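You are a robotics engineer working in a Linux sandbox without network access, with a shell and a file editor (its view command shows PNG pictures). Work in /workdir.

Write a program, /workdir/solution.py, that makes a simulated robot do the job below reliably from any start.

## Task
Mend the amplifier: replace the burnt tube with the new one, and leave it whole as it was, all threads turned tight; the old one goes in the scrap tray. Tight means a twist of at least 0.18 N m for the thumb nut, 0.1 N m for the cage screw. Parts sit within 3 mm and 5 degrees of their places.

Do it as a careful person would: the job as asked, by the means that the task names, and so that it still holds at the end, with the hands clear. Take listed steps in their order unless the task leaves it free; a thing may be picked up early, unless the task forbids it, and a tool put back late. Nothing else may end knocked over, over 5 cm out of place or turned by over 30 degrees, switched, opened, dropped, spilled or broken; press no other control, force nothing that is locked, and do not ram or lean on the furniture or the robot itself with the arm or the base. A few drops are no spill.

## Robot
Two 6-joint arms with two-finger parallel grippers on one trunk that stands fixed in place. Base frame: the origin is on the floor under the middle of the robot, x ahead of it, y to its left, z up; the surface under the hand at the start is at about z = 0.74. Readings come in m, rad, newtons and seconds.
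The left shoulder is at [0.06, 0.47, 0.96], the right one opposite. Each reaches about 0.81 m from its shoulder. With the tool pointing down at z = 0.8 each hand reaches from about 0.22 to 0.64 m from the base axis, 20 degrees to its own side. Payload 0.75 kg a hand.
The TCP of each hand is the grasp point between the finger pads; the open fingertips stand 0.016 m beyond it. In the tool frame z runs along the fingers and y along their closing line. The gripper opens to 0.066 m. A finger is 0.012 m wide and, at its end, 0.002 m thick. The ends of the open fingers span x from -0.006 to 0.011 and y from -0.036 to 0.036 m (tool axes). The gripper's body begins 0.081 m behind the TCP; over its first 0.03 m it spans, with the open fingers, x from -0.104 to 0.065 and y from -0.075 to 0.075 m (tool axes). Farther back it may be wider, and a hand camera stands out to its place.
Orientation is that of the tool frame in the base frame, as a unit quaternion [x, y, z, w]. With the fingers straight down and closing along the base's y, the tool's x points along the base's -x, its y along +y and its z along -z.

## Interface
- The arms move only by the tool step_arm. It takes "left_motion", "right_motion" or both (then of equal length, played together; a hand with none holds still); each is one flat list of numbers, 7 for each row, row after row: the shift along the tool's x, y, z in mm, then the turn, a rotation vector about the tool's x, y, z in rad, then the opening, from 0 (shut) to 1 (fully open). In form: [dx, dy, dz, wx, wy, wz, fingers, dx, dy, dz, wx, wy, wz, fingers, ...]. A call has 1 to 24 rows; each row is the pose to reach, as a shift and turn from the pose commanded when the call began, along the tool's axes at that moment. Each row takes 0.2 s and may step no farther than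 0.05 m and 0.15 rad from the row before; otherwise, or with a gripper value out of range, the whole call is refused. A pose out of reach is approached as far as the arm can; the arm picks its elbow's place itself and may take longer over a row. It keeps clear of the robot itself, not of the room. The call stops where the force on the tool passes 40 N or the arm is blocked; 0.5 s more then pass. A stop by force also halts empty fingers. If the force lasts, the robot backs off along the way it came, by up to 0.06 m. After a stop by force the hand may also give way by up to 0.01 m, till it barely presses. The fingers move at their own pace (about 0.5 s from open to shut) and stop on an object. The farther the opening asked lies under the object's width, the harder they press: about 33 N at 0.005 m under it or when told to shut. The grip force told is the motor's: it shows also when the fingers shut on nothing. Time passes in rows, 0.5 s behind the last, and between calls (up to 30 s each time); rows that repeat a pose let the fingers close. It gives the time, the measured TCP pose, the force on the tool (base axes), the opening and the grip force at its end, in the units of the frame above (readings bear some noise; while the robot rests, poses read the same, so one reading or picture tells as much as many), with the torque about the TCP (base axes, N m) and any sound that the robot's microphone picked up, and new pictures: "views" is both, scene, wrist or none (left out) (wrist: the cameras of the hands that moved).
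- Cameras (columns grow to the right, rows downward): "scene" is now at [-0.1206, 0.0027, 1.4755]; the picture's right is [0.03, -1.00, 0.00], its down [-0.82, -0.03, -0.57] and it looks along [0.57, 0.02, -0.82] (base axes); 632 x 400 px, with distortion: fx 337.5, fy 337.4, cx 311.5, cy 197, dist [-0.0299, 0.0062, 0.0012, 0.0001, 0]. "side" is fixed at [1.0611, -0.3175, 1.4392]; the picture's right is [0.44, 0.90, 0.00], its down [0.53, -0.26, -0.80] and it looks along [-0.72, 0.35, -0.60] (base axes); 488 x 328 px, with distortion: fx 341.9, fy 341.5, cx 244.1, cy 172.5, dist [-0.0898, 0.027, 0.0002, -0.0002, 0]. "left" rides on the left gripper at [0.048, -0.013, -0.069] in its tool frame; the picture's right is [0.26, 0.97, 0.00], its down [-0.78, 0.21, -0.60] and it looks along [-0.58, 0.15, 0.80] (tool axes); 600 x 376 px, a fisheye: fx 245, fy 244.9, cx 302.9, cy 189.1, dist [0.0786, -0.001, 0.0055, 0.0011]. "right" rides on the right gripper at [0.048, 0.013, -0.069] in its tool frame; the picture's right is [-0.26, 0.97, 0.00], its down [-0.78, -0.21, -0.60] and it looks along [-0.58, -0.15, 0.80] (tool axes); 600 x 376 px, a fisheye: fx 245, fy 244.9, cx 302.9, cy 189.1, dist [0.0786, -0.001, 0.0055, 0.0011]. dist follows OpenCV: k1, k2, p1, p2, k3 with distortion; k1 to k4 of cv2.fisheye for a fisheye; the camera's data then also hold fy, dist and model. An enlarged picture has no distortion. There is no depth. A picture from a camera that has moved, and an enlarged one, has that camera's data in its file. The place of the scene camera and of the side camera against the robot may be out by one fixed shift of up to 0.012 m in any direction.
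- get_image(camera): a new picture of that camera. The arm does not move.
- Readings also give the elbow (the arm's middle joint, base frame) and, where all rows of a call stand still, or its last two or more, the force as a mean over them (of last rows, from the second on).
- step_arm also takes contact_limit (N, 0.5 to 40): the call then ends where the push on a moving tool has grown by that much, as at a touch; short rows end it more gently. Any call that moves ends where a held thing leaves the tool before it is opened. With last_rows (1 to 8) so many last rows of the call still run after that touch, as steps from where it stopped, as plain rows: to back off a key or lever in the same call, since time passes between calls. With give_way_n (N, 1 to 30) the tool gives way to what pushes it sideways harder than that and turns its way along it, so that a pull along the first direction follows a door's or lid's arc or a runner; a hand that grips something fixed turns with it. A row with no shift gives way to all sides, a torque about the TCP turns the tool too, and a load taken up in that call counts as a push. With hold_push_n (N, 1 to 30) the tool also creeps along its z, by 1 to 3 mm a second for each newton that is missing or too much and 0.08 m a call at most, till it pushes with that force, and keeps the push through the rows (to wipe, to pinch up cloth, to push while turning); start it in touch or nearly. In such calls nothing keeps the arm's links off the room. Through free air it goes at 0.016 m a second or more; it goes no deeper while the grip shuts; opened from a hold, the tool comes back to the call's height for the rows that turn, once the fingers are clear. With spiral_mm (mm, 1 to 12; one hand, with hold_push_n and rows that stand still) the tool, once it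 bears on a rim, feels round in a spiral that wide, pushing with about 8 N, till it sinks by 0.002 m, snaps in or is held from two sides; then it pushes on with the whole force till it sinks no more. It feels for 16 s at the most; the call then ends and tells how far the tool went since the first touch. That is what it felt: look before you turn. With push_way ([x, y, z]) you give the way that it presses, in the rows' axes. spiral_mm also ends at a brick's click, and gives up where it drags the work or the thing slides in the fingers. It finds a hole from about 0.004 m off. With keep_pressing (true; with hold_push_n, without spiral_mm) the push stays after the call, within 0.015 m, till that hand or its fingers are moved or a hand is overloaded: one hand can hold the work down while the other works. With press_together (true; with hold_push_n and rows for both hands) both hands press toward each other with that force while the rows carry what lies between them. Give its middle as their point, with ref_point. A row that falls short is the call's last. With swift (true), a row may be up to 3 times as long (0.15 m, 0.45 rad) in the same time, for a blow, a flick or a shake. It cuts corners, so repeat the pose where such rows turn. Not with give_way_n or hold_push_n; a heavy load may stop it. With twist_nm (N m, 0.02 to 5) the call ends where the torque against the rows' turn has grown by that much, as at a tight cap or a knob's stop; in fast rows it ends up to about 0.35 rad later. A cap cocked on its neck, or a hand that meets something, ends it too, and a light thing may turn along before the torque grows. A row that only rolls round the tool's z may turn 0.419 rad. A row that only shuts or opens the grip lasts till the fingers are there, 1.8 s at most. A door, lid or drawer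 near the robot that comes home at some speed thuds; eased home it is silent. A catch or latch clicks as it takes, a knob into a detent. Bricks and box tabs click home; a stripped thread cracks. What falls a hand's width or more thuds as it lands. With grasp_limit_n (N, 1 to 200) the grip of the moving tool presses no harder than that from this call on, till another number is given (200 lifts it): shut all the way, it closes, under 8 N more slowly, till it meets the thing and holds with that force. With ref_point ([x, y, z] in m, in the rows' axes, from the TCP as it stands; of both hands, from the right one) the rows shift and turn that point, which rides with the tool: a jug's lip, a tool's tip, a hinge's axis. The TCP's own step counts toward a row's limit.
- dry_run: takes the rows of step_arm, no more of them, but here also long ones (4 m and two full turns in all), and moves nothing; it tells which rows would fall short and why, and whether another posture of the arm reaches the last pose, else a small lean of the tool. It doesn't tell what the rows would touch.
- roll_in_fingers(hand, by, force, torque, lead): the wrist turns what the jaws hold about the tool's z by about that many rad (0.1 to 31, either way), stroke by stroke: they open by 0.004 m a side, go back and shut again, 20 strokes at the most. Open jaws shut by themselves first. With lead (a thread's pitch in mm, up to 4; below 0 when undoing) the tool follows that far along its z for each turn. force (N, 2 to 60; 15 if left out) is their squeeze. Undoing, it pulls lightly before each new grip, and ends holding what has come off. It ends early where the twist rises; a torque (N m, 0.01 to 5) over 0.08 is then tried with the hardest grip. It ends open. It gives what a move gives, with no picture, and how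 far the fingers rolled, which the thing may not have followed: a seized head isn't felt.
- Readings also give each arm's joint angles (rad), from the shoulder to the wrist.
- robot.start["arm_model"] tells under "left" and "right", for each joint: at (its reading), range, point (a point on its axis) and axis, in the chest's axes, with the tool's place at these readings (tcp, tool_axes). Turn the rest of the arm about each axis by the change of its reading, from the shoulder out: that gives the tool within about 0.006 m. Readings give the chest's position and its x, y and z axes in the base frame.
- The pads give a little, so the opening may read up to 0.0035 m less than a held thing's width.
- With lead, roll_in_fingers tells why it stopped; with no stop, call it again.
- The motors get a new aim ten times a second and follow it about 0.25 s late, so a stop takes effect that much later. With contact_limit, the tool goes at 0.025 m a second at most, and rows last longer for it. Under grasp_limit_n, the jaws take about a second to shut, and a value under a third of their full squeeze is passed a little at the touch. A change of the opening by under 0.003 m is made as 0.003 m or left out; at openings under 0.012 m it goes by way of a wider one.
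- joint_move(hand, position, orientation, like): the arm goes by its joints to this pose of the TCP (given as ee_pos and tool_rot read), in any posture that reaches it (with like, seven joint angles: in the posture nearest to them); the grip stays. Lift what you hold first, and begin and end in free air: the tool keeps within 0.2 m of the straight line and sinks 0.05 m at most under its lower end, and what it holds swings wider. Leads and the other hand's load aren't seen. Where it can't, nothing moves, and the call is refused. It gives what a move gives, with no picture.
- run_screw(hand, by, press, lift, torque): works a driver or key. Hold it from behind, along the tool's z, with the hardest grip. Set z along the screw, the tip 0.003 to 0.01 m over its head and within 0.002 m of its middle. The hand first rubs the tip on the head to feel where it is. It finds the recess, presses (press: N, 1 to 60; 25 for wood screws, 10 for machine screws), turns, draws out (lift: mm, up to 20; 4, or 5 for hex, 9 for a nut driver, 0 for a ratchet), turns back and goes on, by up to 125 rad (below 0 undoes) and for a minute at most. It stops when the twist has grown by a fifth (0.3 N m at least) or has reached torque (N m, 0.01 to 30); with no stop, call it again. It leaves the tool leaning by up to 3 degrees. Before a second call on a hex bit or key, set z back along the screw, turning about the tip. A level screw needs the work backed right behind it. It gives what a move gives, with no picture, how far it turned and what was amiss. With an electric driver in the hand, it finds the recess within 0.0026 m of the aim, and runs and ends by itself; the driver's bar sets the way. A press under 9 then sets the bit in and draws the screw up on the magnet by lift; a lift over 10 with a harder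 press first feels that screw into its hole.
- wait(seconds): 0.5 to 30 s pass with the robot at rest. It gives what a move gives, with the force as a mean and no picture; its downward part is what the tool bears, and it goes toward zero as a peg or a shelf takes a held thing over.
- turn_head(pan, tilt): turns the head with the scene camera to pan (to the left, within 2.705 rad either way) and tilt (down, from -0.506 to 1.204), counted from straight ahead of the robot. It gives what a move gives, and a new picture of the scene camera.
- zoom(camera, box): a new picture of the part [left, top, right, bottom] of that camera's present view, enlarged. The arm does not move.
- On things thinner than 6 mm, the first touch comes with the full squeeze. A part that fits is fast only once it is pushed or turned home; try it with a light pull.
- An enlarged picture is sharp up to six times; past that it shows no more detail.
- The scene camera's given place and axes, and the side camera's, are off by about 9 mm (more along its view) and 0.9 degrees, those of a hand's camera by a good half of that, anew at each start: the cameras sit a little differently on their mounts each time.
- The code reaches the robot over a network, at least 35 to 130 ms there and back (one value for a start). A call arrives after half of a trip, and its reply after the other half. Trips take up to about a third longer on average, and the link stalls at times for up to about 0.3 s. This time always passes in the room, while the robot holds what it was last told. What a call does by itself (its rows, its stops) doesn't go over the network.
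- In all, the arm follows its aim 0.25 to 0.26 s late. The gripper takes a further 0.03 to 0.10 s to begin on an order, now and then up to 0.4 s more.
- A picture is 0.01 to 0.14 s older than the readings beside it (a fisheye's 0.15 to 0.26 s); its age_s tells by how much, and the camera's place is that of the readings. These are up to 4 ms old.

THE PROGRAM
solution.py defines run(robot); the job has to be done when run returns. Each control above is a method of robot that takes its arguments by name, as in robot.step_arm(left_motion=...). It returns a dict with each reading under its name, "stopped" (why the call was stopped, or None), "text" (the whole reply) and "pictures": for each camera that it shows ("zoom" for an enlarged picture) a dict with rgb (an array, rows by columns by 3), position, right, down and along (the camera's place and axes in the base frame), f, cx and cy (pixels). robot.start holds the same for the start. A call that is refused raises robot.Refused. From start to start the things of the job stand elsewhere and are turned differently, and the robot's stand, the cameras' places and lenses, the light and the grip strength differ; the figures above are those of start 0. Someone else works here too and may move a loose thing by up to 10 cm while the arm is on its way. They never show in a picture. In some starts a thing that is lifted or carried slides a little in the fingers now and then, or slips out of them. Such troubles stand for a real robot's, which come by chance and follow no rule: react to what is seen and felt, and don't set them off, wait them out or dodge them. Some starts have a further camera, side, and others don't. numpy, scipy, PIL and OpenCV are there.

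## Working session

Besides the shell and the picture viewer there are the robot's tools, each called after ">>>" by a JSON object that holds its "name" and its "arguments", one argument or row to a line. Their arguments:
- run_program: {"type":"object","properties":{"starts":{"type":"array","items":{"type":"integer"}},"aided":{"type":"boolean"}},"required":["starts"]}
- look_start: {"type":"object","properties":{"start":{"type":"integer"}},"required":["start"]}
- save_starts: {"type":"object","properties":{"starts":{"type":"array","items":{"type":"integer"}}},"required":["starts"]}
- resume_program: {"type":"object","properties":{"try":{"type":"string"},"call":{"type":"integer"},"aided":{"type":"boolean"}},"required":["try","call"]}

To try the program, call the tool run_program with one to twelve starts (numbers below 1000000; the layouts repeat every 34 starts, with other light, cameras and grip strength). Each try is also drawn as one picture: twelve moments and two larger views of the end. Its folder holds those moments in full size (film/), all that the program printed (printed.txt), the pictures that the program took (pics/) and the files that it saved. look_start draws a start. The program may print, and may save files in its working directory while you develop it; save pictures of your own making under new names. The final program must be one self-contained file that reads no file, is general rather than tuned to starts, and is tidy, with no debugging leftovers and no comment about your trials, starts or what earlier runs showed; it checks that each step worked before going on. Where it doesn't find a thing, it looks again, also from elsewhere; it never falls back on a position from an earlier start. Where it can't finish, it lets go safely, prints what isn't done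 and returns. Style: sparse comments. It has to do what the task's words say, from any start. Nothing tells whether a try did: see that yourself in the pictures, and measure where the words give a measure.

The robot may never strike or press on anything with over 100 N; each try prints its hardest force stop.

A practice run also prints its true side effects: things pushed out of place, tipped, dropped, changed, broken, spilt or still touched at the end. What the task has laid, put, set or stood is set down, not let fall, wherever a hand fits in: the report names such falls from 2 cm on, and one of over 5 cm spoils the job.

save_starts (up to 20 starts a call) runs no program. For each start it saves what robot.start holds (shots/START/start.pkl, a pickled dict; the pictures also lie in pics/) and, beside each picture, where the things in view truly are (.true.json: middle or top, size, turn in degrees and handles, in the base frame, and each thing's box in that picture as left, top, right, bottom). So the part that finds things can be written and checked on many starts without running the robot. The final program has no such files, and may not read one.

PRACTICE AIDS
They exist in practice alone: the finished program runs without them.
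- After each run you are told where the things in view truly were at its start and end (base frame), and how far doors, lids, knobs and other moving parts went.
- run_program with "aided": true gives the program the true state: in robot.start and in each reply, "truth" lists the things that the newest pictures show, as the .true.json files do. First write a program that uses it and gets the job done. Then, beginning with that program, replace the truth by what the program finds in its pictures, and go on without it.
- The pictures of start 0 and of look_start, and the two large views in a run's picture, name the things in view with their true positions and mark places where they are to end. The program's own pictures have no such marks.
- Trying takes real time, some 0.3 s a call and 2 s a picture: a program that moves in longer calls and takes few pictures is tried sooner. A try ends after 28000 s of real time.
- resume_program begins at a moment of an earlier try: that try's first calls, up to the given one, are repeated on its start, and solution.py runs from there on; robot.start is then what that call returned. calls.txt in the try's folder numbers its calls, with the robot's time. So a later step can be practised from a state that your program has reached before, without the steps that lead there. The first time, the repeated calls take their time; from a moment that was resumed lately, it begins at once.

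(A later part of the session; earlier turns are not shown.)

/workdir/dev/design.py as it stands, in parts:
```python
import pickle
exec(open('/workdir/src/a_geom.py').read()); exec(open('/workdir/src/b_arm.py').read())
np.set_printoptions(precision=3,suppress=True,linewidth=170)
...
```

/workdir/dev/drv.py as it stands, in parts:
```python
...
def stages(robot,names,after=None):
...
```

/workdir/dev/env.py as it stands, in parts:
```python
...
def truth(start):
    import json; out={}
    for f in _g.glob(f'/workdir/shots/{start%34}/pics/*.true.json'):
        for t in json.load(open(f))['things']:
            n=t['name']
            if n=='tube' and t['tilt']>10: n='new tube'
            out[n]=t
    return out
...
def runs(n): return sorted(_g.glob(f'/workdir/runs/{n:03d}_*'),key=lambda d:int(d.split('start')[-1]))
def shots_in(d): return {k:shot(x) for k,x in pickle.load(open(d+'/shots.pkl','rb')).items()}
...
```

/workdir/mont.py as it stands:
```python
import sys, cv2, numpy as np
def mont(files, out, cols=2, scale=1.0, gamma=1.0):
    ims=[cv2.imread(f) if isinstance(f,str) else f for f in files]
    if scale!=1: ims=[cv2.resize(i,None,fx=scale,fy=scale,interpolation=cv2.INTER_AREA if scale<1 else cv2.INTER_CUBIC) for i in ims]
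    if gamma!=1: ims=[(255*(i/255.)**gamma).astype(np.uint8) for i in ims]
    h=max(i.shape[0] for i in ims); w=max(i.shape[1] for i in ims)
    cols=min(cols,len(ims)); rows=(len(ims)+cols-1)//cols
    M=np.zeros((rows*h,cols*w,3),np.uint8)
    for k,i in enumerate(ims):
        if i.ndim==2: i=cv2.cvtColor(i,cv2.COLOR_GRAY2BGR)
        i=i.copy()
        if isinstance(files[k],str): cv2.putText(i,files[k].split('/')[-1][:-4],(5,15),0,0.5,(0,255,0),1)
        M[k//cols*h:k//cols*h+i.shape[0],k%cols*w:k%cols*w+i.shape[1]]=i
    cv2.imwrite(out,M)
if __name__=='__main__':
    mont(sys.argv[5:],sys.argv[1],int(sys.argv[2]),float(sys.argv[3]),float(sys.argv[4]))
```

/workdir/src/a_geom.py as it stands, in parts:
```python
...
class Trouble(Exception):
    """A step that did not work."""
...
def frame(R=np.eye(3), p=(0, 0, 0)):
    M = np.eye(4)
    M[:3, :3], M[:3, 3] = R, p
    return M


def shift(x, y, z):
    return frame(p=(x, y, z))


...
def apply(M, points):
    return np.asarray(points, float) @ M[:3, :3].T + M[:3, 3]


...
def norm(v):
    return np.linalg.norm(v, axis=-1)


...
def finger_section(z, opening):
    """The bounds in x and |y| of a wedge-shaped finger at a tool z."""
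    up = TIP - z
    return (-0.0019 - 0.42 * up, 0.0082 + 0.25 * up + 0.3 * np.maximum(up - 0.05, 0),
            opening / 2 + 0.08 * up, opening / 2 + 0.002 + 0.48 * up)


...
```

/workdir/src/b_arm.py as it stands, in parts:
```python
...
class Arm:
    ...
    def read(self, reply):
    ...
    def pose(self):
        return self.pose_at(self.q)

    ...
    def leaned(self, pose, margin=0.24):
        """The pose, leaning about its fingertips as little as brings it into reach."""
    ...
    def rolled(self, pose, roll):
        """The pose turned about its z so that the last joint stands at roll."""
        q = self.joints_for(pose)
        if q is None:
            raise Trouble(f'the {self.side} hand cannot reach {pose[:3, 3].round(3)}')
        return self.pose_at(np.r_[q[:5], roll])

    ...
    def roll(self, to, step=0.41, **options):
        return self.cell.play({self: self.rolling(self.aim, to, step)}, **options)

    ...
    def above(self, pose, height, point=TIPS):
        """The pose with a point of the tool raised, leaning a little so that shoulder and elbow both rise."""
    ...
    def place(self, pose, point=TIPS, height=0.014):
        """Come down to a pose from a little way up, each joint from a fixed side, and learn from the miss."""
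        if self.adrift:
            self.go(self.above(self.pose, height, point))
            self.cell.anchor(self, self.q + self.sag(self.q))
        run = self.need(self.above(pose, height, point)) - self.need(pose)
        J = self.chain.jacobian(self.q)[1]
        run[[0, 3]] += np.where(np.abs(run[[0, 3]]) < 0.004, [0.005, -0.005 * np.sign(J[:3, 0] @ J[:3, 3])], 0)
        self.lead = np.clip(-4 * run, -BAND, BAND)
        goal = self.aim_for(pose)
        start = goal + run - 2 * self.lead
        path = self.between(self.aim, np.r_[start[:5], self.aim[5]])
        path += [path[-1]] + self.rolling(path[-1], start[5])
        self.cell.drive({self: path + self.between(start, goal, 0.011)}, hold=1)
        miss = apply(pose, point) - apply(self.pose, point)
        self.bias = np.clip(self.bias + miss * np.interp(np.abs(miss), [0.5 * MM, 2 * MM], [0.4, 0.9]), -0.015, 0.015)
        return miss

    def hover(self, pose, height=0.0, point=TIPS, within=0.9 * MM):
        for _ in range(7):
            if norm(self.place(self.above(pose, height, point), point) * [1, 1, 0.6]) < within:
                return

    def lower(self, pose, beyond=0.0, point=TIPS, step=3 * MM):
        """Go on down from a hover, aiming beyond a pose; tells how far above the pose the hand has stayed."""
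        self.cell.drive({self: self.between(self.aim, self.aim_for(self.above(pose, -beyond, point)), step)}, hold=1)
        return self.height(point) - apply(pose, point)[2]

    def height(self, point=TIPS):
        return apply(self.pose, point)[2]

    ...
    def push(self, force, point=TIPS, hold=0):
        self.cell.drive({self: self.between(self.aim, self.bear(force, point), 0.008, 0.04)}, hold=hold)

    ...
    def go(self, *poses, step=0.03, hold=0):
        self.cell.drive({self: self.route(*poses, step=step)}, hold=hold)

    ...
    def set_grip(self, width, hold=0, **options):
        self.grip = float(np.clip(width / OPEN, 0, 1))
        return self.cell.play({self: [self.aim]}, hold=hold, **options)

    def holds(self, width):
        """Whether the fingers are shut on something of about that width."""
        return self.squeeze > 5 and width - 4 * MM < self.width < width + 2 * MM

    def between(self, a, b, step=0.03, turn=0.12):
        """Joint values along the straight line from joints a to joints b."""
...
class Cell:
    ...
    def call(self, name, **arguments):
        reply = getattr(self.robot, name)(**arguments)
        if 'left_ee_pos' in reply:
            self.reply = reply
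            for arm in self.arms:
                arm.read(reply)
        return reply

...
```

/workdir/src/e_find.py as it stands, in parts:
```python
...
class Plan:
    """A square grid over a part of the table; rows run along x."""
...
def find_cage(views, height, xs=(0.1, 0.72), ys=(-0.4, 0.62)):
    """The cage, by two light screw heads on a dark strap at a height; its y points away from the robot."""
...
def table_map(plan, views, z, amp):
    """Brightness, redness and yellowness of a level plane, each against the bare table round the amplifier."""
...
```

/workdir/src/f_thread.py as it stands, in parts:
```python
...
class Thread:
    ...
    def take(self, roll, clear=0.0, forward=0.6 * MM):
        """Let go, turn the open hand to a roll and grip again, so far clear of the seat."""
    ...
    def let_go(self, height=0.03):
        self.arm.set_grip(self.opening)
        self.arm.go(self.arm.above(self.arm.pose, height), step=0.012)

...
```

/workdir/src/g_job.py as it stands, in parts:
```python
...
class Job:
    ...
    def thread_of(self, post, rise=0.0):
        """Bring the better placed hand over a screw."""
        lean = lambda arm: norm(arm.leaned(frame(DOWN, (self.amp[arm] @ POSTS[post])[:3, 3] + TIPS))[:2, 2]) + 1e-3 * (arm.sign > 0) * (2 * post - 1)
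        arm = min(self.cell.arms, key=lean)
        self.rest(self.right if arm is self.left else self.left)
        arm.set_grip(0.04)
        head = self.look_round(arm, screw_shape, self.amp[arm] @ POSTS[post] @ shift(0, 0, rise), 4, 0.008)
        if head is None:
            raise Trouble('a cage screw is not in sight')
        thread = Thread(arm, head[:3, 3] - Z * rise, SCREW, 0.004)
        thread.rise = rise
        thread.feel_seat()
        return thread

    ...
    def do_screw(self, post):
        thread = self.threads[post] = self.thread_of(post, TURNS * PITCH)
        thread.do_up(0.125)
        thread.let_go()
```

>>> {"name": "resume_program", "arguments": {
  "try": "029_start83",
  "call": 48,
  "aided": true
}}

```text
start 83: the program ran to its end; ended at 426 s after 316 calls; force stops 0; side effects: none; picture: runs/030_start83/film.png
truly, at the start (base frame, m): tube retainer bar middle [0.459, 0.134, 0.879], turned -90.0 degrees; tube cage middle [0.459, 0.11, 0.873], turned -90.0 degrees; rectifier tube middle [0.459, 0.044, 0.838], turned -90.0 degrees; tube middle [0.459, 0.098, 0.842], turned -90.0 degrees; tube middle [0.34, -0.2, 0.789], turned -90.0 degrees; thumb nut middle [0.459, 0.134, 0.893], turned -90.0 degrees; cage screw middle [0.459, 0.218, 0.916], turned -90.0 degrees; burnt tube middle [0.459, 0.17, 0.842], turned -90.0 degrees; scrap top [0.525, -0.256, 0.744], turned -147.0 degrees; tube power amplifier middle [0.495, 0.11, 0.829], turned -90.0 degrees; cross screwdriver middle [0.516, -0.078, 0.755], turned -6.0 degrees
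truly, at the end (base frame, m): tube retainer bar middle [0.459, 0.134, 0.879], turned -90.0 degrees; tube cage middle [0.459, 0.111, 0.873], turned -90.0 degrees; rectifier tube middle [0.459, 0.044, 0.838], turned -90.0 degrees; tube middle [0.459, 0.098, 0.842], turned -90.0 degrees; tube middle [0.34, -0.2, 0.789], turned -90.0 degrees; thumb nut middle [0.459, 0.134, 0.893], turned -90.0 degrees; cage screw middle [0.459, 0.218, 0.916], turned -68.0 degrees; cage screw middle [0.459, 0.002, 0.916], turned -55.0 degrees; burnt tube middle [0.459, 0.17, 0.842], turned -90.0 degrees; scrap top [0.525, -0.256, 0.744], turned -147.0 degrees; tube power amplifier middle [0.495, 0.11, 0.829], turned -90.0 degrees; cross screwdriver middle [0.516, -0.078, 0.755], turned -6.0 degrees; leaflet middle [0.753, 0.018, 0.873], turned -96.0 degrees; scrap tray middle [0.525, -0.256, 0.756], turned -147.0 degrees
restored /workdir/runs/029_start83/ck_83.0_find_amp.pkl
-1 -90.0 z=920.2 | 3:-87.0 0.01 0.04 0.02 | 6:-84.0 0.07 0.11 0.09 | 10:-80.0 0.07 0.03 0.06 | 13:-77.0 0.05 -0.01 -0.01 | 17:-74.0 0.07 0.08 0.01 | 20:-70.0 0.06 0.05 0.05 | 24:-66.0 0.02 0.02 0.04 | 27:-64.0 0.10 0.08 0.08 | 30:-60.0 0.08 0.03 0.06
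1 -60.0 z=920.3 | 3:-63.0 0.09 -0.09 -0.07 | 6:-66.0 0.09 -0.07 -0.12 | 10:-69.0 0.09 -0.12 -0.06 | 13:-73.0 0.03 -0.06 -0.03 | 17:-76.0 0.03 -0.09 -0.03 | 20:-80.0 0.08 -0.08 -0.10 | 24:-83.0 0.00 -0.06 -0.07 | 27:-86.0 0.08 -0.14 -0.04 | 30:-89.0 0.07 -0.05 -0.05 | 34:-91.0 0.02 -0.11 -0.03 | 37:-93.0 0.03 -0.15 -0.09 | 41:-93.0 0.05 -0.02 -0.03 | 44:-95.0 0.09 -0.12 -0.09 | 47:-96.0 0.10 -0.06 -0.14
1 -96.0 z=920.3 | 3:-99.0 0.04 -0.14 -0.10 | 6:-99.0 0.14 -0.20 -0.17 | 10:-100.0 0.04 -0.09 -0.03 | 13:-100.0 0.13 -0.18 -0.12 | 17:-100.0 0.04 -0.11 -0.09
-1 -100.0 z=920.4 | 3:-100.0 0.05 0.07 0.07 | 6:-100.0 0.08 0.12 0.08 | 10:-98.0 0.11 0.20 0.18 | 14:-95.0 0.05 0.11 0.08 | 17:-92.0 0.09 0.11 0.08 | 20:-89.0 0.08 0.07 0.08 | 24:-85.0 0.05 0.03 0.04 | 27:-82.0 0.11 0.14 0.12 | 31:-78.0 0.05 0.03 0.03 | 34:-75.0 0.06 0.05 0.06 | 38:-71.0 0.04 0.04 0.05 | 41:-68.0 0.09 0.16 0.15
test ok t=252 n=158 real=394
-1 -90.0 z=922.9 | 3:-87.0 0.05 0.08 0.08 | 7:-83.0 0.03 0.10 0.05 | 10:-80.0 0.05 0.08 0.09 | 13:-76.0 0.06 0.10 0.09 | 17:-73.0 0.01 0.09 0.06 | 20:-69.0 0.04 0.14 0.05 | 24:-66.0 0.06 0.14 0.13 | 27:-62.0 0.05 0.08 0.05 | 30:-58.0 0.08 0.14 0.14
1 -58.0 z=923.0 | 3:-61.0 0.07 -0.09 -0.09 | 7:-66.0 0.08 -0.10 -0.07 | 10:-73.0 0.04 -0.12 -0.07 | 14:-76.0 0.06 -0.10 -0.12 | 17:-79.0 0.07 -0.06 -0.07 | 20:-83.0 0.06 -0.14 -0.08 | 24:-86.0 0.05 -0.10 -0.06 | 27:-89.0 0.07 -0.18 -0.12 | 31:-89.0 0.10 -0.08 -0.10 | 34:-89.0 0.04 -0.05 -0.03 | 37:-89.0 0.09 -0.07 -0.04 | 41:-89.0 0.05 -0.08 -0.02 | 45:-89.0 0.04 -0.02 -0.01 | 48:-89.0 0.05 -0.09 -0.02
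1 -89.0 z=922.9 | 3:-89.0 0.09 -0.08 -0.03 | 7:-89.0 0.02 -0.03 -0.05 | 10:-89.0 0.07 -0.08 -0.05 | 13:-90.0 0.05 -0.11 -0.10 | 16:-92.0 0.14 -0.20 -0.12
-1 -92.0 z=923.0 | 3:-89.0 0.08 0.10 0.07 | 6:-86.0 0.11 0.12 0.13 | 10:-82.0 0.04 0.07 0.04 | 13:-79.0 0.09 0.08 0.11 | 17:-76.0 0.12 0.15 0.11 | 20:-72.0 0.06 0.03 0.04 | 24:-69.0 0.06 0.08 0.10 | 27:-66.0 0.02 0.12 0.05 | 31:-63.0 0.08 0.13 0.13 | 34:-59.0 0.07 0.10 0.05 | 38:-56.0 0.04 0.07 0.07 | 41:-55.0 0.07 0.06 0.05
test2 ok t=426 n=316 real=750
```

```bash
cd /workdir; cat > solution.py <<'E'
exec(open('/workdir/dev/drv.py').read())
def yaw(job,t):
    r=job.cell.call('get_image',camera=t.arm.side); s=[x for x in r['truth'] if x['name']=='cage screw' and norm(np.array(x['centre'])[:2]-t.seat[:2])<0.02]
    return s[0]['yaw'] if s else None
def grip(t,roll,low,fw):
    a=t.arm; a.set_grip(t.opening)
    for i in range(6):
        m=a.place(t.pose(roll,max(low,0)*MM+t.slope*0.003,fw*MM))
        if norm(m[:2])<0.8*MM and m[2]>-0.5*MM: break
    if low<0: a.push(-low)
    a.set_grip(0)
def trial(job,t,roll,low,fw,step,ang=0.8):
    a=t.arm; s=a.chain.spin; grip(t,0,0,2); a.roll(a.aim[5]-s*0.45,step=0.23); y0=yaw(job,t)
    grip(t,roll+(-s*0.3 if abs(roll)<1 else 0),low,fw); p=apply(a.pose,TIPS); a.roll(a.aim[5]+s*ang,step=step,twist_nm=0.11); cut=job.cell.cut; d=apply(inv(a.pose),p)-TIPS
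    print(f'roll {roll} low {low} fw {fw} step {step}: {y0} -> {yaw(job,t)} z={(p[2]-t.seat[2])*1000:.1f} d={(-d*1000).round(1)} w={a.width*1000:.1f} sq={a.squeeze}',(cut or '')[:18])
def test2(job):
    t=job.thread_of(1); e=-2.9*t.arm.chain.spin
    for c in [(0,0,2,0.15),(0,0,2,0.4),(0,0,3.2,0.15),(0,0,3.2,0.4),(e,0,2,0.15),(e,0,3.2,0.4),(0,-4,3.2,0.15),(0,-4,3.2,0.4),(0,0.8,3.2,0.4),(1.57,0,3.2,0.4),(0,0,4.5,0.4)]: trial(job,t,*c)
    t.let_go()
def test(job):
    t=job.thread_of(0)
    for c in [(0,0,2,0.15),(0,0,2,0.4),(0,0,3.2,0.15),(0,0,3.2,0.4),(0,-4,3.2,0.4),(0,1.2,3.2,0.4),(0,0,0.6,0.4)]: trial(job,t,*c)
    t.let_go()
def run(robot): stages(robot,[test2,test])
E
```

```text
(no output)
```

>>> {"name": "resume_program", "arguments": {
  "try": "029_start83",
  "call": 48,
  "aided": true
}}

```text
start 83: the program ran to its end; ended at 703 s after 356 calls; force stops 0; side effects: none; picture: runs/031_start83/film.png
truly, at the start (base frame, m): tube retainer bar middle [0.459, 0.134, 0.879], turned -90.0 degrees; tube cage middle [0.459, 0.11, 0.873], turned -90.0 degrees; rectifier tube middle [0.459, 0.044, 0.838], turned -90.0 degrees; tube middle [0.459, 0.098, 0.842], turned -90.0 degrees; tube middle [0.34, -0.2, 0.789], turned -90.0 degrees; thumb nut middle [0.459, 0.134, 0.893], turned -90.0 degrees; cage screw middle [0.459, 0.218, 0.916], turned -90.0 degrees; burnt tube middle [0.459, 0.17, 0.842], turned -90.0 degrees; scrap top [0.525, -0.256, 0.744], turned -147.0 degrees; tube power amplifier middle [0.495, 0.11, 0.829], turned -90.0 degrees; cross screwdriver middle [0.516, -0.078, 0.755], turned -6.0 degrees
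truly, at the end (base frame, m): tube retainer bar middle [0.459, 0.134, 0.879], turned -90.0 degrees; tube cage middle [0.459, 0.11, 0.873], turned -90.0 degrees; rectifier tube middle [0.459, 0.044, 0.838], turned -90.0 degrees; tube middle [0.459, 0.098, 0.842], turned -90.0 degrees; tube middle [0.34, -0.2, 0.789], turned -90.0 degrees; thumb nut middle [0.459, 0.134, 0.893], turned -90.0 degrees; cage screw middle [0.459, 0.218, 0.916], turned -103.0 degrees; burnt tube middle [0.459, 0.17, 0.842], turned -90.0 degrees; scrap top [0.525, -0.256, 0.744], turned -147.0 degrees; tube power amplifier middle [0.495, 0.11, 0.829], turned -90.0 degrees; cross screwdriver middle [0.516, -0.078, 0.755], turned -6.0 degrees; leaflet middle [0.753, 0.018, 0.873], turned -96.0 degrees; scrap tray middle [0.525, -0.256, 0.756], turned -147.0 degrees
restored /workdir/runs/029_start83/ck_83.0_find_amp.pkl
roll 0 low 0 fw 2 step 0.15: -64.0 -> -95.0 z=2.4 d=[-1.3 -1.6  0.2] w=9.1 sq=32.8 
roll 0 low 0 fw 2 step 0.4: -76.0 -> -96.0 z=2.3 d=[-0.9 -0.6  0.3] w=8.8 sq=32.8 
roll 0 low 0 fw 3.2 step 0.15: -95.0 -> -100.0 z=2.4 d=[-1.8 -2.6  0. ] w=9.1 sq=33.5 
roll 0 low 0 fw 3.2 step 0.4: -95.0 -> -100.0 z=2.5 d=[-3.1 -1.9  0.6] w=9.1 sq=32.9 
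roll 2.9 low 0 fw 2 step 0.15: -94.0 -> -99.0 z=0.7 d=[ 2.3 -1.7 -0.4] w=9.5 sq=32.9 
roll 2.9 low 0 fw 3.2 step 0.4: -94.0 -> -98.0 z=0.9 d=[ 1.8 -2.5  0. ] w=9.1 sq=32.8 
roll 0 low -4 fw 3.2 step 0.15: -93.0 -> -99.0 z=2.5 d=[-1.7 -1.9  0. ] w=9.1 sq=32.7 
roll 0 low -4 fw 3.2 step 0.4: -93.0 -> -100.0 z=2.3 d=[-1.1 -1.7 -0.2] w=9.1 sq=33.1 
roll 0 low 0.8 fw 3.2 step 0.4: -97.0 -> -101.0 z=2.4 d=[-2.9 -1.7  0.5] w=9.1 sq=33.0 
roll 1.57 low 0 fw 3.2 step 0.4: -98.0 -> -99.0 z=1.6 d=[ 2.6 -2.3 -0.8] w=9.1 sq=32.5 
roll 0 low 0 fw 4.5 step 0.4: -94.0 -> -100.0 z=2.4 d=[-2.7 -2.9  0.3] w=9.1 sq=33.2 
test2 ok t=519 n=236 real=685
roll 0 low 0 fw 2 step 0.15: -64.0 -> -100.0 z=0.3 d=[-0.4 -0.7  0.3] w=9.5 sq=33.3 
roll 0 low 0 fw 2 step 0.4: -79.0 -> -103.0 z=0.4 d=[ 0.  -0.9  0.3] w=9.8 sq=32.9 
roll 0 low 0 fw 3.2 step 0.15: -84.0 -> -103.0 z=-0.1 d=[-1.1 -2.1 -0.1] w=9.8 sq=33.3 
roll 0 low 0 fw 3.2 step 0.4: -85.0 -> -103.0 z=0.1 d=[-0.6 -1.9 -0. ] w=9.8 sq=33.1 
roll 0 low -4 fw 3.2 step 0.4: -84.0 -> -105.0 z=-0.1 d=[-0.7 -1.8  0.1] w=9.8 sq=32.8 
roll 0 low 1.2 fw 3.2 step 0.4: -89.0 -> -103.0 z=0.0 d=[-0.6 -1.6  0.1] w=9.8 sq=33.0 
roll 0 low 0 fw 0.6 step 0.4: -86.0 -> -103.0 z=0.0 d=[ 0.2 -0.2  0. ] w=9.8 sq=33.3 
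test ok t=703 n=356 real=966
```

```bash
cd /workdir; cat > solution.py <<'E'
exec(open('/workdir/dev/drv.py').read())
def tw(job,t,way,ang,step,nm):
    a=t.arm; s=a.chain.spin*way; t.take(0,0); q=a.q[5]; a.roll(a.aim[5]+s*ang,step=step,twist_nm=nm); cut=job.cell.cut
    print(f'way {way} step {step} nm {nm}: turned {abs(a.q[5]-q):.2f} lag {abs(a.aim[5]-a.q[5])*10:.2f} m {a.moment@a.pose[:3,2]:.2f} w={a.width*1000:.1f}',(cut or '')[:45])
def both(job,post):
    t=job.thread_of(post)
    for c in [(0.1,0.05),(0.1,0.07),(0.1,0.09),(0.1,0.11),(0.2,0.05),(0.2,0.07),(0.2,0.09)]: tw(job,t,1,1.0,*c)
    for c in [(0.2,0.09),(0.2,0.2),(0.2,0.2),(0.2,0.04)]: tw(job,t,-1,1.0,*c)
    for c in [(0.2,0.05),(0.2,0.05),(0.2,0.07),(0.2,0.07)]: tw(job,t,1,1.0,*c)
    t.let_go()
def test2(job): both(job,1)
def test(job): both(job,0)
def run(robot): stages(robot,[test2,test])
E
```

```text
(no output)
```

>>> {"name": "resume_program", "arguments": {
  "try": "029_start83",
  "call": 48
}}

```text
start 83: the program ran to its end; ended at 442 s after 205 calls; force stops 0; side effects: none; picture: runs/032_start83/film.png
truly, at the start (base frame, m): tube retainer bar middle [0.459, 0.134, 0.879], turned -90.0 degrees; tube cage middle [0.459, 0.11, 0.873], turned -90.0 degrees; rectifier tube middle [0.459, 0.044, 0.838], turned -90.0 degrees; tube middle [0.459, 0.098, 0.842], turned -90.0 degrees; tube middle [0.34, -0.2, 0.789], turned -90.0 degrees; thumb nut middle [0.459, 0.134, 0.893], turned -90.0 degrees; cage screw middle [0.459, 0.218, 0.916], turned -90.0 degrees; burnt tube middle [0.459, 0.17, 0.842], turned -90.0 degrees; scrap top [0.525, -0.256, 0.744], turned -147.0 degrees; tube power amplifier middle [0.495, 0.11, 0.829], turned -90.0 degrees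; cross screwdriver middle [0.516, -0.078, 0.755], turned -6.0 degrees
truly, at the end (base frame, m): tube retainer bar middle [0.459, 0.134, 0.879], turned -90.0 degrees; tube cage middle [0.459, 0.11, 0.873], turned -90.0 degrees; rectifier tube middle [0.459, 0.044, 0.838], turned -90.0 degrees; tube middle [0.459, 0.098, 0.842], turned -90.0 degrees; tube middle [0.34, -0.2, 0.789], turned -90.0 degrees; thumb nut middle [0.459, 0.134, 0.893], turned -90.0 degrees; cage screw middle [0.459, 0.218, 0.916], turned -56.0 degrees; cage screw middle [0.459, 0.002, 0.916], turned -94.0 degrees; burnt tube middle [0.459, 0.17, 0.842], turned -90.0 degrees; scrap top [0.525, -0.256, 0.744], turned -147.0 degrees; tube power amplifier middle [0.495, 0.11, 0.829], turned -90.0 degrees; cross screwdriver middle [0.516, -0.078, 0.755], turned -6.0 degrees; leaflet middle [0.753, 0.018, 0.873], turned -96.0 degrees; scrap tray middle [0.525, -0.256, 0.756], turned -147.0 degrees
restored /workdir/runs/029_start83/ck_83.0_find_amp.pkl
way 1 step 0.1 nm 0.05: turned 0.33 lag 0.00 m 0.10 w=9.1 stopped in row 5 (left hand): the torque grew
way 1 step 0.1 nm 0.07: turned 0.99 lag 0.07 m -0.05 w=9.1 
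way 1 step 0.1 nm 0.09: turned 1.00 lag 0.01 m -0.02 w=8.8 
way 1 step 0.1 nm 0.11: turned 0.99 lag 0.07 m -0.05 w=9.1 
way 1 step 0.2 nm 0.05: turned 0.99 lag 0.11 m -0.06 w=9.1 
way 1 step 0.2 nm 0.07: turned 0.99 lag 0.08 m -0.00 w=9.1 
way 1 step 0.2 nm 0.09: turned 0.99 lag 0.06 m 0.04 w=8.8 
way -1 step 0.2 nm 0.09: turned 1.00 lag 0.00 m -0.03 w=8.8 
way -1 step 0.2 nm 0.2: turned 0.99 lag 0.08 m 0.07 w=9.1 
way -1 step 0.2 nm 0.2: turned 0.99 lag 0.10 m 0.08 w=9.1 
way -1 step 0.2 nm 0.04: turned 0.99 lag 0.09 m 0.06 w=9.1 
way 1 step 0.2 nm 0.05: turned 1.00 lag 0.07 m -0.07 w=9.1 
way 1 step 0.2 nm 0.05: turned 0.99 lag 0.11 m -0.06 w=8.8 
way 1 step 0.2 nm 0.07: turned 0.99 lag 0.10 m 0.01 w=9.1 
way 1 step 0.2 nm 0.07: turned 1.00 lag 0.03 m 0.06 w=8.8 
test2 ok t=269 n=94 real=209
way 1 step 0.1 nm 0.05: turned 0.20 lag 0.00 m 0.16 w=9.5 stopped in row 3 (left hand): the torque grew
way 1 step 0.1 nm 0.07: turned 0.12 lag 0.00 m 0.17 w=9.5 stopped in row 3 (left hand): the torque grew
way 1 step 0.1 nm 0.09: turned 0.08 lag 0.00 m 0.17 w=9.5 stopped in row 3 (left hand): the torque grew
way 1 step 0.1 nm 0.11: turned 0.05 lag 0.00 m 0.14 w=9.5 stopped in row 3 (left hand): the torque grew
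way 1 step 0.2 nm 0.05: turned 0.03 lag 0.00 m 0.13 w=9.5 stopped in row 2 (left hand): the torque grew
way 1 step 0.2 nm 0.07: turned 0.07 lag 0.00 m 0.14 w=9.5 stopped in row 3 (left hand): the torque grew
way 1 step 0.2 nm 0.09: turned 0.08 lag 0.00 m 0.16 w=9.5 stopped in row 3 (left hand): the torque grew
way -1 step 0.2 nm 0.09: turned 0.99 lag 0.09 m 0.05 w=9.5 
way -1 step 0.2 nm 0.2: turned 0.99 lag 0.13 m 0.08 w=9.5 
way -1 step 0.2 nm 0.2: turned 0.99 lag 0.14 m 0.10 w=9.5 
way -1 step 0.2 nm 0.04: turned 0.99 lag 0.09 m 0.03 w=9.8 
way 1 step 0.2 nm 0.05: turned 0.44 lag 0.00 m 0.11 w=9.5 stopped in row 4 (left hand): the torque grew
way 1 step 0.2 nm 0.05: turned 0.63 lag 0.00 m 0.08 w=9.5 stopped in row 5 (left hand): the torque grew
way 1 step 0.2 nm 0.07: turned 1.00 lag 0.09 m -0.07 w=9.8 
way 1 step 0.2 nm 0.07: turned 0.98 lag 0.16 m -0.09 w=9.5 
test ok t=442 n=205 real=382
```

```bash
cd /workdir; cat > src/f_thread.py <<'E'


# ---------------------------------------------------------------- threads

TURNS = 6
PITCH = 1 * MM
STROKE = 2.9


class Thread:
    """A screw or nut that one hand turns with its fingers; the seat is the middle of its underside when tight."""

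    def __init__(self, arm, seat, width, height, rise=0.0):
        self.arm, self.seat, self.width, self.height, self.rise = arm, seat.copy(), width, height, rise
        self.opening = width + 0.008
        self.upright = arm.leaned(frame(DOWN, seat + Z * 0.004 + TIPS))[:3, :3]
        self.slope = norm(self.upright[:2, 2])

    def pose(self, roll, tips):
        """The hand about the part, with its fingertips at a height over the seat."""
        pivot = min(self.rise + self.height / 2, tips + 8 * MM)
        axis = frame(self.upright, self.seat + Z * pivot) @ shift(0, 0, pivot - tips - TIP)
        return self.arm.rolled(axis, roll) @ shift(-0.8 * MM, 0, 0)

    def lowest(self, pose):
        corners = [(x, s * (self.opening / 2 + 0.002), TIP) for x in finger_section(TIP, 0)[:2] for s in (1, -1)]
        return apply(pose, corners)[:, 2].min()

    def level_roll(self, wanted):
        """A roll near the wanted one; a leaning hand grips with both fingers at one height."""
        if self.slope < 0.06:
            return wanted
        rolls = np.arange(-STROKE, STROKE + 0.05, 0.1)
        return min(rolls, key=lambda r: abs(self.pose(r, 0)[2, 1]) + 0.03 * abs(r - wanted))

    def feel_seat(self):
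        arm, pose = self.arm, self.pose(self.level_roll(self.arm.q[5]), 0)
        arm.set_grip(self.opening)
        arm.hover(pose, 8 * MM + self.rise)
        if arm.lower(pose, 7 * MM) < -4.5 * MM:
            raise Trouble('nothing is under the fingers')
        self.seat[2] = self.lowest(arm.pose)

    def take(self, roll, clear=0.0):
        """Let go, turn the open hand to a roll and grip again, so far clear of the seat."""
        arm, roll = self.arm, self.level_roll(roll)
        spare = 0.3 * (self.rise + self.height - 4 * MM)
        low = max(clear + 0.3 * MM + spare, self.slope * (0.003 + spare))
        for attempt in range(16):
            if arm.grip == 0:
                arm.set_grip(self.opening)
            miss = arm.place(self.pose(roll, low))
            slack = attempt * 0.06 * MM
            if clear and self.lowest(arm.pose) - self.seat[2] < 0.2 * MM and miss[2] > 0.5 * MM:
                arm.bias[2] += 0.4 * MM
            if norm(miss[:2]) < 1.3 * MM + slack and -0.8 * MM - spare - slack < miss[2] < (0.6 * MM + spare + slack if clear else 1):
                arm.set_grip(0)
                if arm.holds(self.width):
                    return
        raise Trouble('the fingers do not get hold of a threaded part')

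    def turn(self, way, most=2 * STROKE, **options):
        """One stroke, tightening if way is 1; tells the turns made."""
        arm, spin = self.arm, way * self.arm.chain.spin
        self.take(-spin * STROKE, PITCH * (way > 0))
        begin = arm.q[5]
        # A leaning grip wobbles, and the head creeps out of the fingers the farther it is turned.
        room = self.rise - PITCH * (way > 0) + self.height - 1.2 * MM - self.slope * (self.width + MM)
        angle = np.clip(room / (0.22 * self.width * self.slope + 1e-9), 1.3, min(STROKE - spin * begin, most))
        arm.roll(begin + spin * angle, **options)
        turns = max(0, abs(arm.q[5] - begin) - (0 if arm.holds(self.width) else 0.6)) / (2 * np.pi)
        self.rise = float(np.clip(self.rise - way * turns * PITCH, 0, TURNS * PITCH))
        return turns

    def let_go(self, height=0.03):
        self.arm.set_grip(self.opening)
        self.arm.go(self.arm.above(self.arm.pose, height), step=0.012)

    def undo(self, turns):
        for _ in range(30):
            turns -= self.turn(-1, 2 * np.pi * turns)
            if turns < 0.05:
                return
        raise Trouble('a thread does not come undone')

    def twist(self, angle, step, **options):
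        """A short tightening turn with the deepest grip; tells whether it was stopped."""
        arm, spin = self.arm, self.arm.chain.spin
        self.take(float(np.clip(arm.q[5], -1.2, 1.2)))
        arm.roll(arm.aim[5] + spin * angle, step, **options)
        return 'torque' in (arm.cell.cut or '')

    def do_up(self, torque):
        """Turn the part down till it resists with a torque, then as tight as the fingers can."""
        turns = 0.0
        # The wrist's torque cannot be told in a far leaning hand, so there the turns are counted.
        while self.slope < 0.12 or turns < TURNS + 2:
            if turns > 2.5 * TURNS:
                raise Trouble('a thread does not come tight')
            turns += max(0.1, self.turn(1, twist_nm=0.085))
            if self.arm.cell.cut and self.rise < 1.5 * MM:
                self.rise = 0.0
                self.twist(1.0, 0.2)
                if self.twist(0.6, 0.08, twist_nm=torque):
                    break
        for _ in range(3):
            self.twist(0.7, 0.2)
E
python - <<'E'
s=open('/workdir/src/b_arm.py').read()
s=s.replace("self.between(start, goal, 0.011)","self.between(start, goal, 0.02)")
open('/workdir/src/b_arm.py','w').write(s)
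s=open('/workdir/src/g_job.py').read()
s=s.replace("SCREW, 0.004)\n        thread.rise = rise","SCREW, 0.004, rise)").replace("do_up(0.125)","do_up(0.1)")
open('/workdir/src/g_job.py','w').write(s)
E
cat > solution.py <<'E'
exec(open('/workdir/dev/drv.py').read())
def run(robot): stages(robot,['calibrate','find_amp','undo_left_screw','undo_right_screw'])
E
python - <<'E'
exec(open('/workdir/dev/env.py').read())
for n in range(34):
    t=truth(n); c=t['tube cage']; 
    f=lambda k:(np.array(t[k]['centre'][:2]).round(2).tolist(),int(t[k]['yaw'])) if k in t else None
    print(n,f('tube cage'),f('new tube'),f('scrap tray'),f('cross screwdriver'))
E
```

```text
0 ([0.41, 0.11], -90) ([0.32, -0.06], 11) ([0.47, -0.27], -108) ([0.5, -0.13], -6)
1 ([0.36, -0.04], -90) ([0.32, -0.39], -48) ([0.44, -0.35], -88) ([0.43, -0.23], 10)
2 ([0.41, 0.01], -90) ([0.36, -0.34], 163) None None
3 ([0.36, 0.06], -90) ([0.24, -0.06], 88) ([0.47, -0.29], -62) ([0.51, -0.14], -7)
4 ([0.35, 0.16], -45) ([0.34, 0.0], 88) ([0.61, -0.06], -55) ([0.52, 0.03], 48)
5 ([0.36, 0.06], -90) ([0.3, -0.27], -8) ([0.44, -0.26], -108) ([0.45, -0.15], -3)
6 ([0.36, 0.06], -90) ([0.25, -0.33], -104) ([0.5, -0.27], -104) ([0.4, -0.14], -4)
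7 ([0.36, -0.04], -90) ([0.32, -0.46], -41) ([0.48, -0.35], -93) ([0.45, -0.25], 8)
8 ([0.41, 0.11], -90) ([0.34, -0.16], -1) ([0.49, -0.26], -84) ([0.44, -0.09], 3)
9 ([0.41, 0.01], -90) ([0.23, -0.1], -34) None ([0.51, -0.21], 29)
10 ([0.36, -0.04], -90) ([0.29, -0.39], -19) ([0.52, -0.42], -70) ([0.4, -0.25], -9)
11 ([0.41, -0.04], -90) ([0.28, -0.08], 104) ([0.41, -0.41], -58) ([0.46, -0.26], 0)
12 ([0.41, 0.01], -90) ([0.27, -0.13], -114) ([0.51, -0.36], -111) ([0.46, -0.2], 10)
13 ([0.36, 0.06], -90) ([0.29, -0.34], 71) ([0.48, -0.33], -68) ([0.47, -0.18], -21)
14 ([0.46, 0.06], -90) ([0.39, -0.09], 53) ([0.57, -0.27], -108) ([0.53, -0.15], 0)
15 ([0.46, 0.11], -90) None None ([0.52, -0.08], -6)
16 ([0.36, 0.06], -90) ([0.36, -0.36], -57) ([0.5, -0.29], -91) ([0.52, -0.14], -8)
17 ([0.41, 0.01], -90) ([0.38, -0.36], -6) ([0.51, -0.37], -100) ([0.44, -0.22], -15)
18 ([0.36, -0.04], -90) ([0.34, -0.35], 165) ([0.47, -0.4], -77) ([0.42, -0.27], -4)
19 ([0.41, 0.01], -90) ([0.36, -0.36], 5) ([0.47, -0.36], -92) ([0.44, -0.21], 4)
20 ([0.36, 0.06], -90) ([0.32, -0.17], 139) ([0.44, -0.32], -108) ([0.48, -0.13], 2)
21 ([0.36, 0.06], -90) ([0.3, -0.22], -5) ([0.42, -0.3], -94) ([0.47, -0.17], 18)
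22 ([0.36, 0.06], -90) ([0.33, -0.2], -90) ([0.5, -0.32], -118) ([0.45, -0.16], -19)
23 ([0.41, 0.01], -90) ([0.3, -0.1], -3) ([0.5, -0.34], -101) ([0.47, -0.19], -11)
24 ([0.36, 0.06], -90) ([0.33, -0.28], -23) ([0.48, -0.32], -110) ([0.39, -0.16], -3)
25 ([0.41, 0.11], -90) ([0.26, 0.06], -5) ([0.47, -0.23], -128) ([0.46, -0.1], -5)
26 ([0.36, 0.06], -90) ([0.3, -0.25], 58) ([0.46, -0.3], -104) ([0.42, -0.14], 5)
27 ([0.36, 0.06], -90) ([0.23, -0.02], 40) ([0.4, -0.28], 161) ([0.42, -0.14], 8)
28 ([0.36, 0.06], -90) ([0.31, -0.23], -6) ([0.45, -0.28], -69) ([0.47, -0.15], 0)
29 ([0.36, -0.04], -90) ([0.3, -0.42], -66) ([0.46, -0.4], -78) ([0.4, -0.24], -10)
30 ([0.36, 0.06], -90) ([0.3, -0.24], -13) ([0.53, -0.31], -89) ([0.46, -0.17], -12)
31 ([0.35, 0.16], -45) ([0.38, -0.03], -86) None ([0.56, 0.04], 43)
32 ([0.36, 0.06], -90) ([0.28, -0.22], 121) ([0.52, -0.27], -94) ([0.44, -0.15], -12)
33 ([0.41, 0.11], -90) ([0.35, -0.18], 125) ([0.53, -0.27], -105) ([0.44, -0.08], 6)
```

>>> {"name": "run_program", "arguments": {
  "starts": [68,69,72,83]
}}

```text
start 68: the program ran to its end; ended at 290 s after 145 calls; force stops 0; side effects: none; picture: runs/033_start68/film.png
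truly, at the start (base frame, m): tube retainer bar middle [0.409, 0.134, 0.879], turned -90.0 degrees; tube cage middle [0.409, 0.11, 0.873], turned -90.0 degrees; rectifier tube middle [0.409, 0.044, 0.838], turned -90.0 degrees; tube middle [0.409, 0.098, 0.842], turned -90.0 degrees; tube middle [0.317, -0.064, 0.755], turned 11.0 degrees; thumb nut middle [0.409, 0.134, 0.893], turned -90.0 degrees; cage screw middle [0.409, 0.218, 0.916], turned -90.0 degrees; cage screw middle [0.409, 0.002, 0.916], turned -90.0 degrees; burnt tube middle [0.409, 0.17, 0.842], turned -90.0 degrees; scrap top [0.47, -0.274, 0.744], turned -108.0 degrees; tube power amplifier middle [0.445, 0.11, 0.829], turned -90.0 degrees; cross screwdriver middle [0.497, -0.129, 0.755], turned -6.0 degrees; scrap tray middle [0.47, -0.274, 0.756], turned -108.0 degrees; leaflet middle [0.702, 0.244, 0.873], turned -76.0 degrees
truly, at the end (base frame, m): tube retainer bar middle [0.409, 0.134, 0.879], turned -90.0 degrees; tube cage middle [0.409, 0.11, 0.873], turned -90.0 degrees; rectifier tube middle [0.409, 0.044, 0.838], turned -90.0 degrees; tube middle [0.409, 0.098, 0.842], turned -90.0 degrees; tube middle [0.317, -0.064, 0.755], turned 11.0 degrees; thumb nut middle [0.409, 0.134, 0.893], turned -90.0 degrees; cage screw middle [0.409, 0.218, 0.922], turned 42.0 degrees; cage screw middle [0.409, 0.002, 0.922], turned 27.0 degrees; burnt tube middle [0.409, 0.17, 0.842], turned -90.0 degrees; scrap top [0.47, -0.274, 0.744], turned -108.0 degrees; tube power amplifier middle [0.445, 0.11, 0.829], turned -90.0 degrees; cross screwdriver middle [0.497, -0.129, 0.755], turned -6.0 degrees; scrap tray middle [0.47, -0.274, 0.756], turned -108.0 degrees; leaflet middle [0.702, 0.244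, 0.873], turned -76.0 degrees; medium diffuser block middle [0.58, -0.535, 0.778], turned 95.0 degrees
calibrate ok t=76 n=47 real=81
find_amp ok t=78 n=48 real=84
undo_left_screw ok t=178 n=93 real=171
undo_right_screw ok t=290 n=145 real=264

start 69: the program ran to its end; ended at 276 s after 135 calls; force stops 0; side effects: none; picture: runs/033_start69/film.png
truly, at the start (base frame, m): tube retainer bar middle [0.359, -0.016, 0.879], turned -90.0 degrees; tube cage middle [0.359, -0.04, 0.873], turned -90.0 degrees; rectifier tube middle [0.359, -0.106, 0.838], turned -90.0 degrees; tube middle [0.359, -0.052, 0.842], turned -90.0 degrees; tube middle [0.321, -0.388, 0.755], turned -48.0 degrees; thumb nut middle [0.359, -0.016, 0.893], turned -90.0 degrees; cage screw middle [0.359, 0.068, 0.916], turned -90.0 degrees; cage screw middle [0.359, -0.148, 0.916], turned -90.0 degrees; burnt tube middle [0.359, 0.02, 0.842], turned -90.0 degrees; scrap top [0.442, -0.354, 0.744], turned -88.0 degrees; tube power amplifier middle [0.395, -0.04, 0.829], turned -90.0 degrees; cross screwdriver middle [0.432, -0.232, 0.755], turned 10.0 degrees; scrap tray middle [0.442, -0.354, 0.756], turned -88.0 degrees
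truly, at the end (base frame, m): tube retainer bar middle [0.359, -0.016, 0.879], turned -90.0 degrees; tube cage middle [0.359, -0.04, 0.873], turned -90.0 degrees; rectifier tube middle [0.359, -0.106, 0.838], turned -90.0 degrees; tube middle [0.359, -0.052, 0.842], turned -90.0 degrees; tube middle [0.321, -0.388, 0.755], turned -48.0 degrees; thumb nut middle [0.359, -0.016, 0.893], turned -90.0 degrees; cage screw middle [0.359, 0.068, 0.922], turned 48.0 degrees; cage screw middle [0.359, -0.148, 0.922], turned 51.0 degrees; burnt tube middle [0.359, 0.02, 0.842], turned -90.0 degrees; scrap top [0.442, -0.354, 0.744], turned -88.0 degrees; tube power amplifier middle [0.395, -0.04, 0.829], turned -90.0 degrees; cross screwdriver middle [0.432, -0.232, 0.755], turned 10.0 degrees; scrap tray middle [0.442, -0.354, 0.756], turned -88.0 degrees; leaflet middle [0.673, 0.041, 0.873], turned -99.0 degrees
calibrate ok t=75 n=46 real=84
find_amp ok t=78 n=47 real=87
undo_left_screw ok t=181 n=92 real=178
undo_right_screw ok t=276 n=135 real=264

start 72: the program ran to its end; ended at 307 s after 155 calls; force stops 0; side effects: none; picture: runs/033_start72/film.png
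truly, at the start (base frame, m): tube retainer bar middle [0.336, 0.172, 0.879], turned -45.0 degrees; tube cage middle [0.353, 0.155, 0.873], turned -45.0 degrees; rectifier tube middle [0.4, 0.108, 0.838], turned -45.0 degrees; tube middle [0.361, 0.146, 0.842], turned -45.0 degrees; tube middle [0.339, 0.005, 0.755], turned 88.0 degrees; thumb nut middle [0.336, 0.172, 0.893], turned -45.0 degrees; cage screw middle [0.276, 0.231, 0.916], turned -45.0 degrees; cage screw middle [0.429, 0.078, 0.916], turned -45.0 degrees; burnt tube middle [0.31, 0.197, 0.842], turned -45.0 degrees; scrap top [0.609, -0.059, 0.744], turned -55.0 degrees; tube power amplifier middle [0.378, 0.18, 0.829], turned -45.0 degrees; leaflet middle [0.655, 0.282, 0.873], turned -35.0 degrees; cross screwdriver middle [0.525, 0.034, 0.755], turned 48.0 degrees; scrap tray middle [0.609, -0.059, 0.756], turned -55.0 degrees
truly, at the end (base frame, m): tube retainer bar middle [0.336, 0.172, 0.879], turned -45.0 degrees; tube cage middle [0.353, 0.155, 0.873], turned -45.0 degrees; rectifier tube middle [0.4, 0.108, 0.838], turned -45.0 degrees; tube middle [0.361, 0.146, 0.842], turned -45.0 degrees; tube middle [0.339, 0.005, 0.755], turned 88.0 degrees; thumb nut middle [0.336, 0.172, 0.893], turned -45.0 degrees; cage screw middle [0.277, 0.231, 0.922], turned 86.0 degrees; cage screw middle [0.429, 0.079, 0.922], turned 86.0 degrees; burnt tube middle [0.31, 0.197, 0.842], turned -45.0 degrees; scrap top [0.609, -0.059, 0.744], turned -55.0 degrees; tube power amplifier middle [0.378, 0.18, 0.829], turned -45.0 degrees; cross screwdriver middle [0.525, 0.034, 0.755], turned 48.0 degrees; scrap tray middle [0.609, -0.059, 0.756], turned -55.0 degrees; leaflet middle [0.655, 0.282,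 0.873], turned -35.0 degrees
calibrate ok t=78 n=47 real=83
find_amp ok t=80 n=48 real=86
undo_left_screw ok t=195 n=102 real=187
undo_right_screw ok t=307 n=155 real=288

start 83: the program ran to its end; ended at 333 s after 171 calls; force stops 0; side effects: none; picture: runs/033_start83/film.png
truly, at the start (base frame, m): tube retainer bar middle [0.459, 0.134, 0.879], turned -90.0 degrees; tube cage middle [0.459, 0.11, 0.873], turned -90.0 degrees; rectifier tube middle [0.459, 0.044, 0.838], turned -90.0 degrees; tube middle [0.459, 0.098, 0.842], turned -90.0 degrees; tube middle [0.34, -0.2, 0.789], turned -90.0 degrees; thumb nut middle [0.459, 0.134, 0.893], turned -90.0 degrees; cage screw middle [0.459, 0.218, 0.916], turned -90.0 degrees; burnt tube middle [0.459, 0.17, 0.842], turned -90.0 degrees; scrap top [0.525, -0.256, 0.744], turned -147.0 degrees; tube power amplifier middle [0.495, 0.11, 0.829], turned -90.0 degrees; cross screwdriver middle [0.516, -0.078, 0.755], turned -6.0 degrees
truly, at the end (base frame, m): tube retainer bar middle [0.459, 0.134, 0.879], turned -90.0 degrees; tube cage middle [0.458, 0.11, 0.873], turned -90.0 degrees; rectifier tube middle [0.459, 0.044, 0.838], turned -90.0 degrees; tube middle [0.459, 0.098, 0.842], turned -90.0 degrees; tube middle [0.34, -0.2, 0.789], turned -90.0 degrees; thumb nut middle [0.459, 0.134, 0.893], turned -90.0 degrees; cage screw middle [0.459, 0.218, 0.922], turned 43.0 degrees; cage screw middle [0.459, 0.003, 0.922], turned 73.0 degrees; burnt tube middle [0.459, 0.17, 0.842], turned -90.0 degrees; scrap top [0.525, -0.256, 0.744], turned -147.0 degrees; tube power amplifier middle [0.495, 0.11, 0.829], turned -90.0 degrees; cross screwdriver middle [0.516, -0.078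, 0.755], turned -6.0 degrees; leaflet middle [0.753, 0.018, 0.873], turned -96.0 degrees; scrap tray middle [0.525, -0.256, 0.756], turned -147.0 degrees
calibrate ok t=80 n=47 real=79
find_amp ok t=82 n=48 real=82
undo_left_screw ok t=192 n=98 real=180
undo_right_screw ok t=333 n=171 real=324
```

```bash
cd /workdir; cat > dev/tm.py <<'E'
exec(open('/workdir/dev/env.py').read())
ims=[]
for d in [runs(24)[i] for i in map(int,sys.argv[1:])]:
    n=int(d.split('start')[-1]); S=shots_in(d); vs=[v for k,v in S.items() if str(k).startswith('c')]
    amp,_=find_cage(vs,STRAP); plan=Plan((0.1,0.8),(-0.6,0.75),0.004)
    b,r,y=table_map(plan,vs,TABLE,amp)
    im=np.nan_to_num(np.dstack([128+150*(b-y*1.0),128+150*b,128+150*(b+r*1.5)]),nan=0).clip(0,255).astype(np.uint8)
    im=np.ascontiguousarray(im[::-1,::-1]); im=cv2.resize(im,None,fx=1.5,fy=1.5)
    px=lambda p:(int((0.75-p[1])/0.004*1.5),int((0.8-p[0])/0.004*1.5))
    for u in (-0.456,-0.14): cv2.line(im,px(apply(amp,[u,-0.15,0])),px(apply(amp,[u,0.25,0])),(0,255,0),1)
    cv2.circle(im,px((0.1,0.47)),4,(0,0,255),-1); cv2.putText(im,f'{n} L{n%34}',(5,15),0,0.5,(0,255,255),1)
    ims.append(im)
cv2.imwrite('v/a.png',np.vstack([np.hstack(ims[i:i+2]) for i in range(0,len(ims),2)]))
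E
rm -f v/a.png; python dev/tm.py 0 2 6 8 10 11
```

```text
(no output)
```

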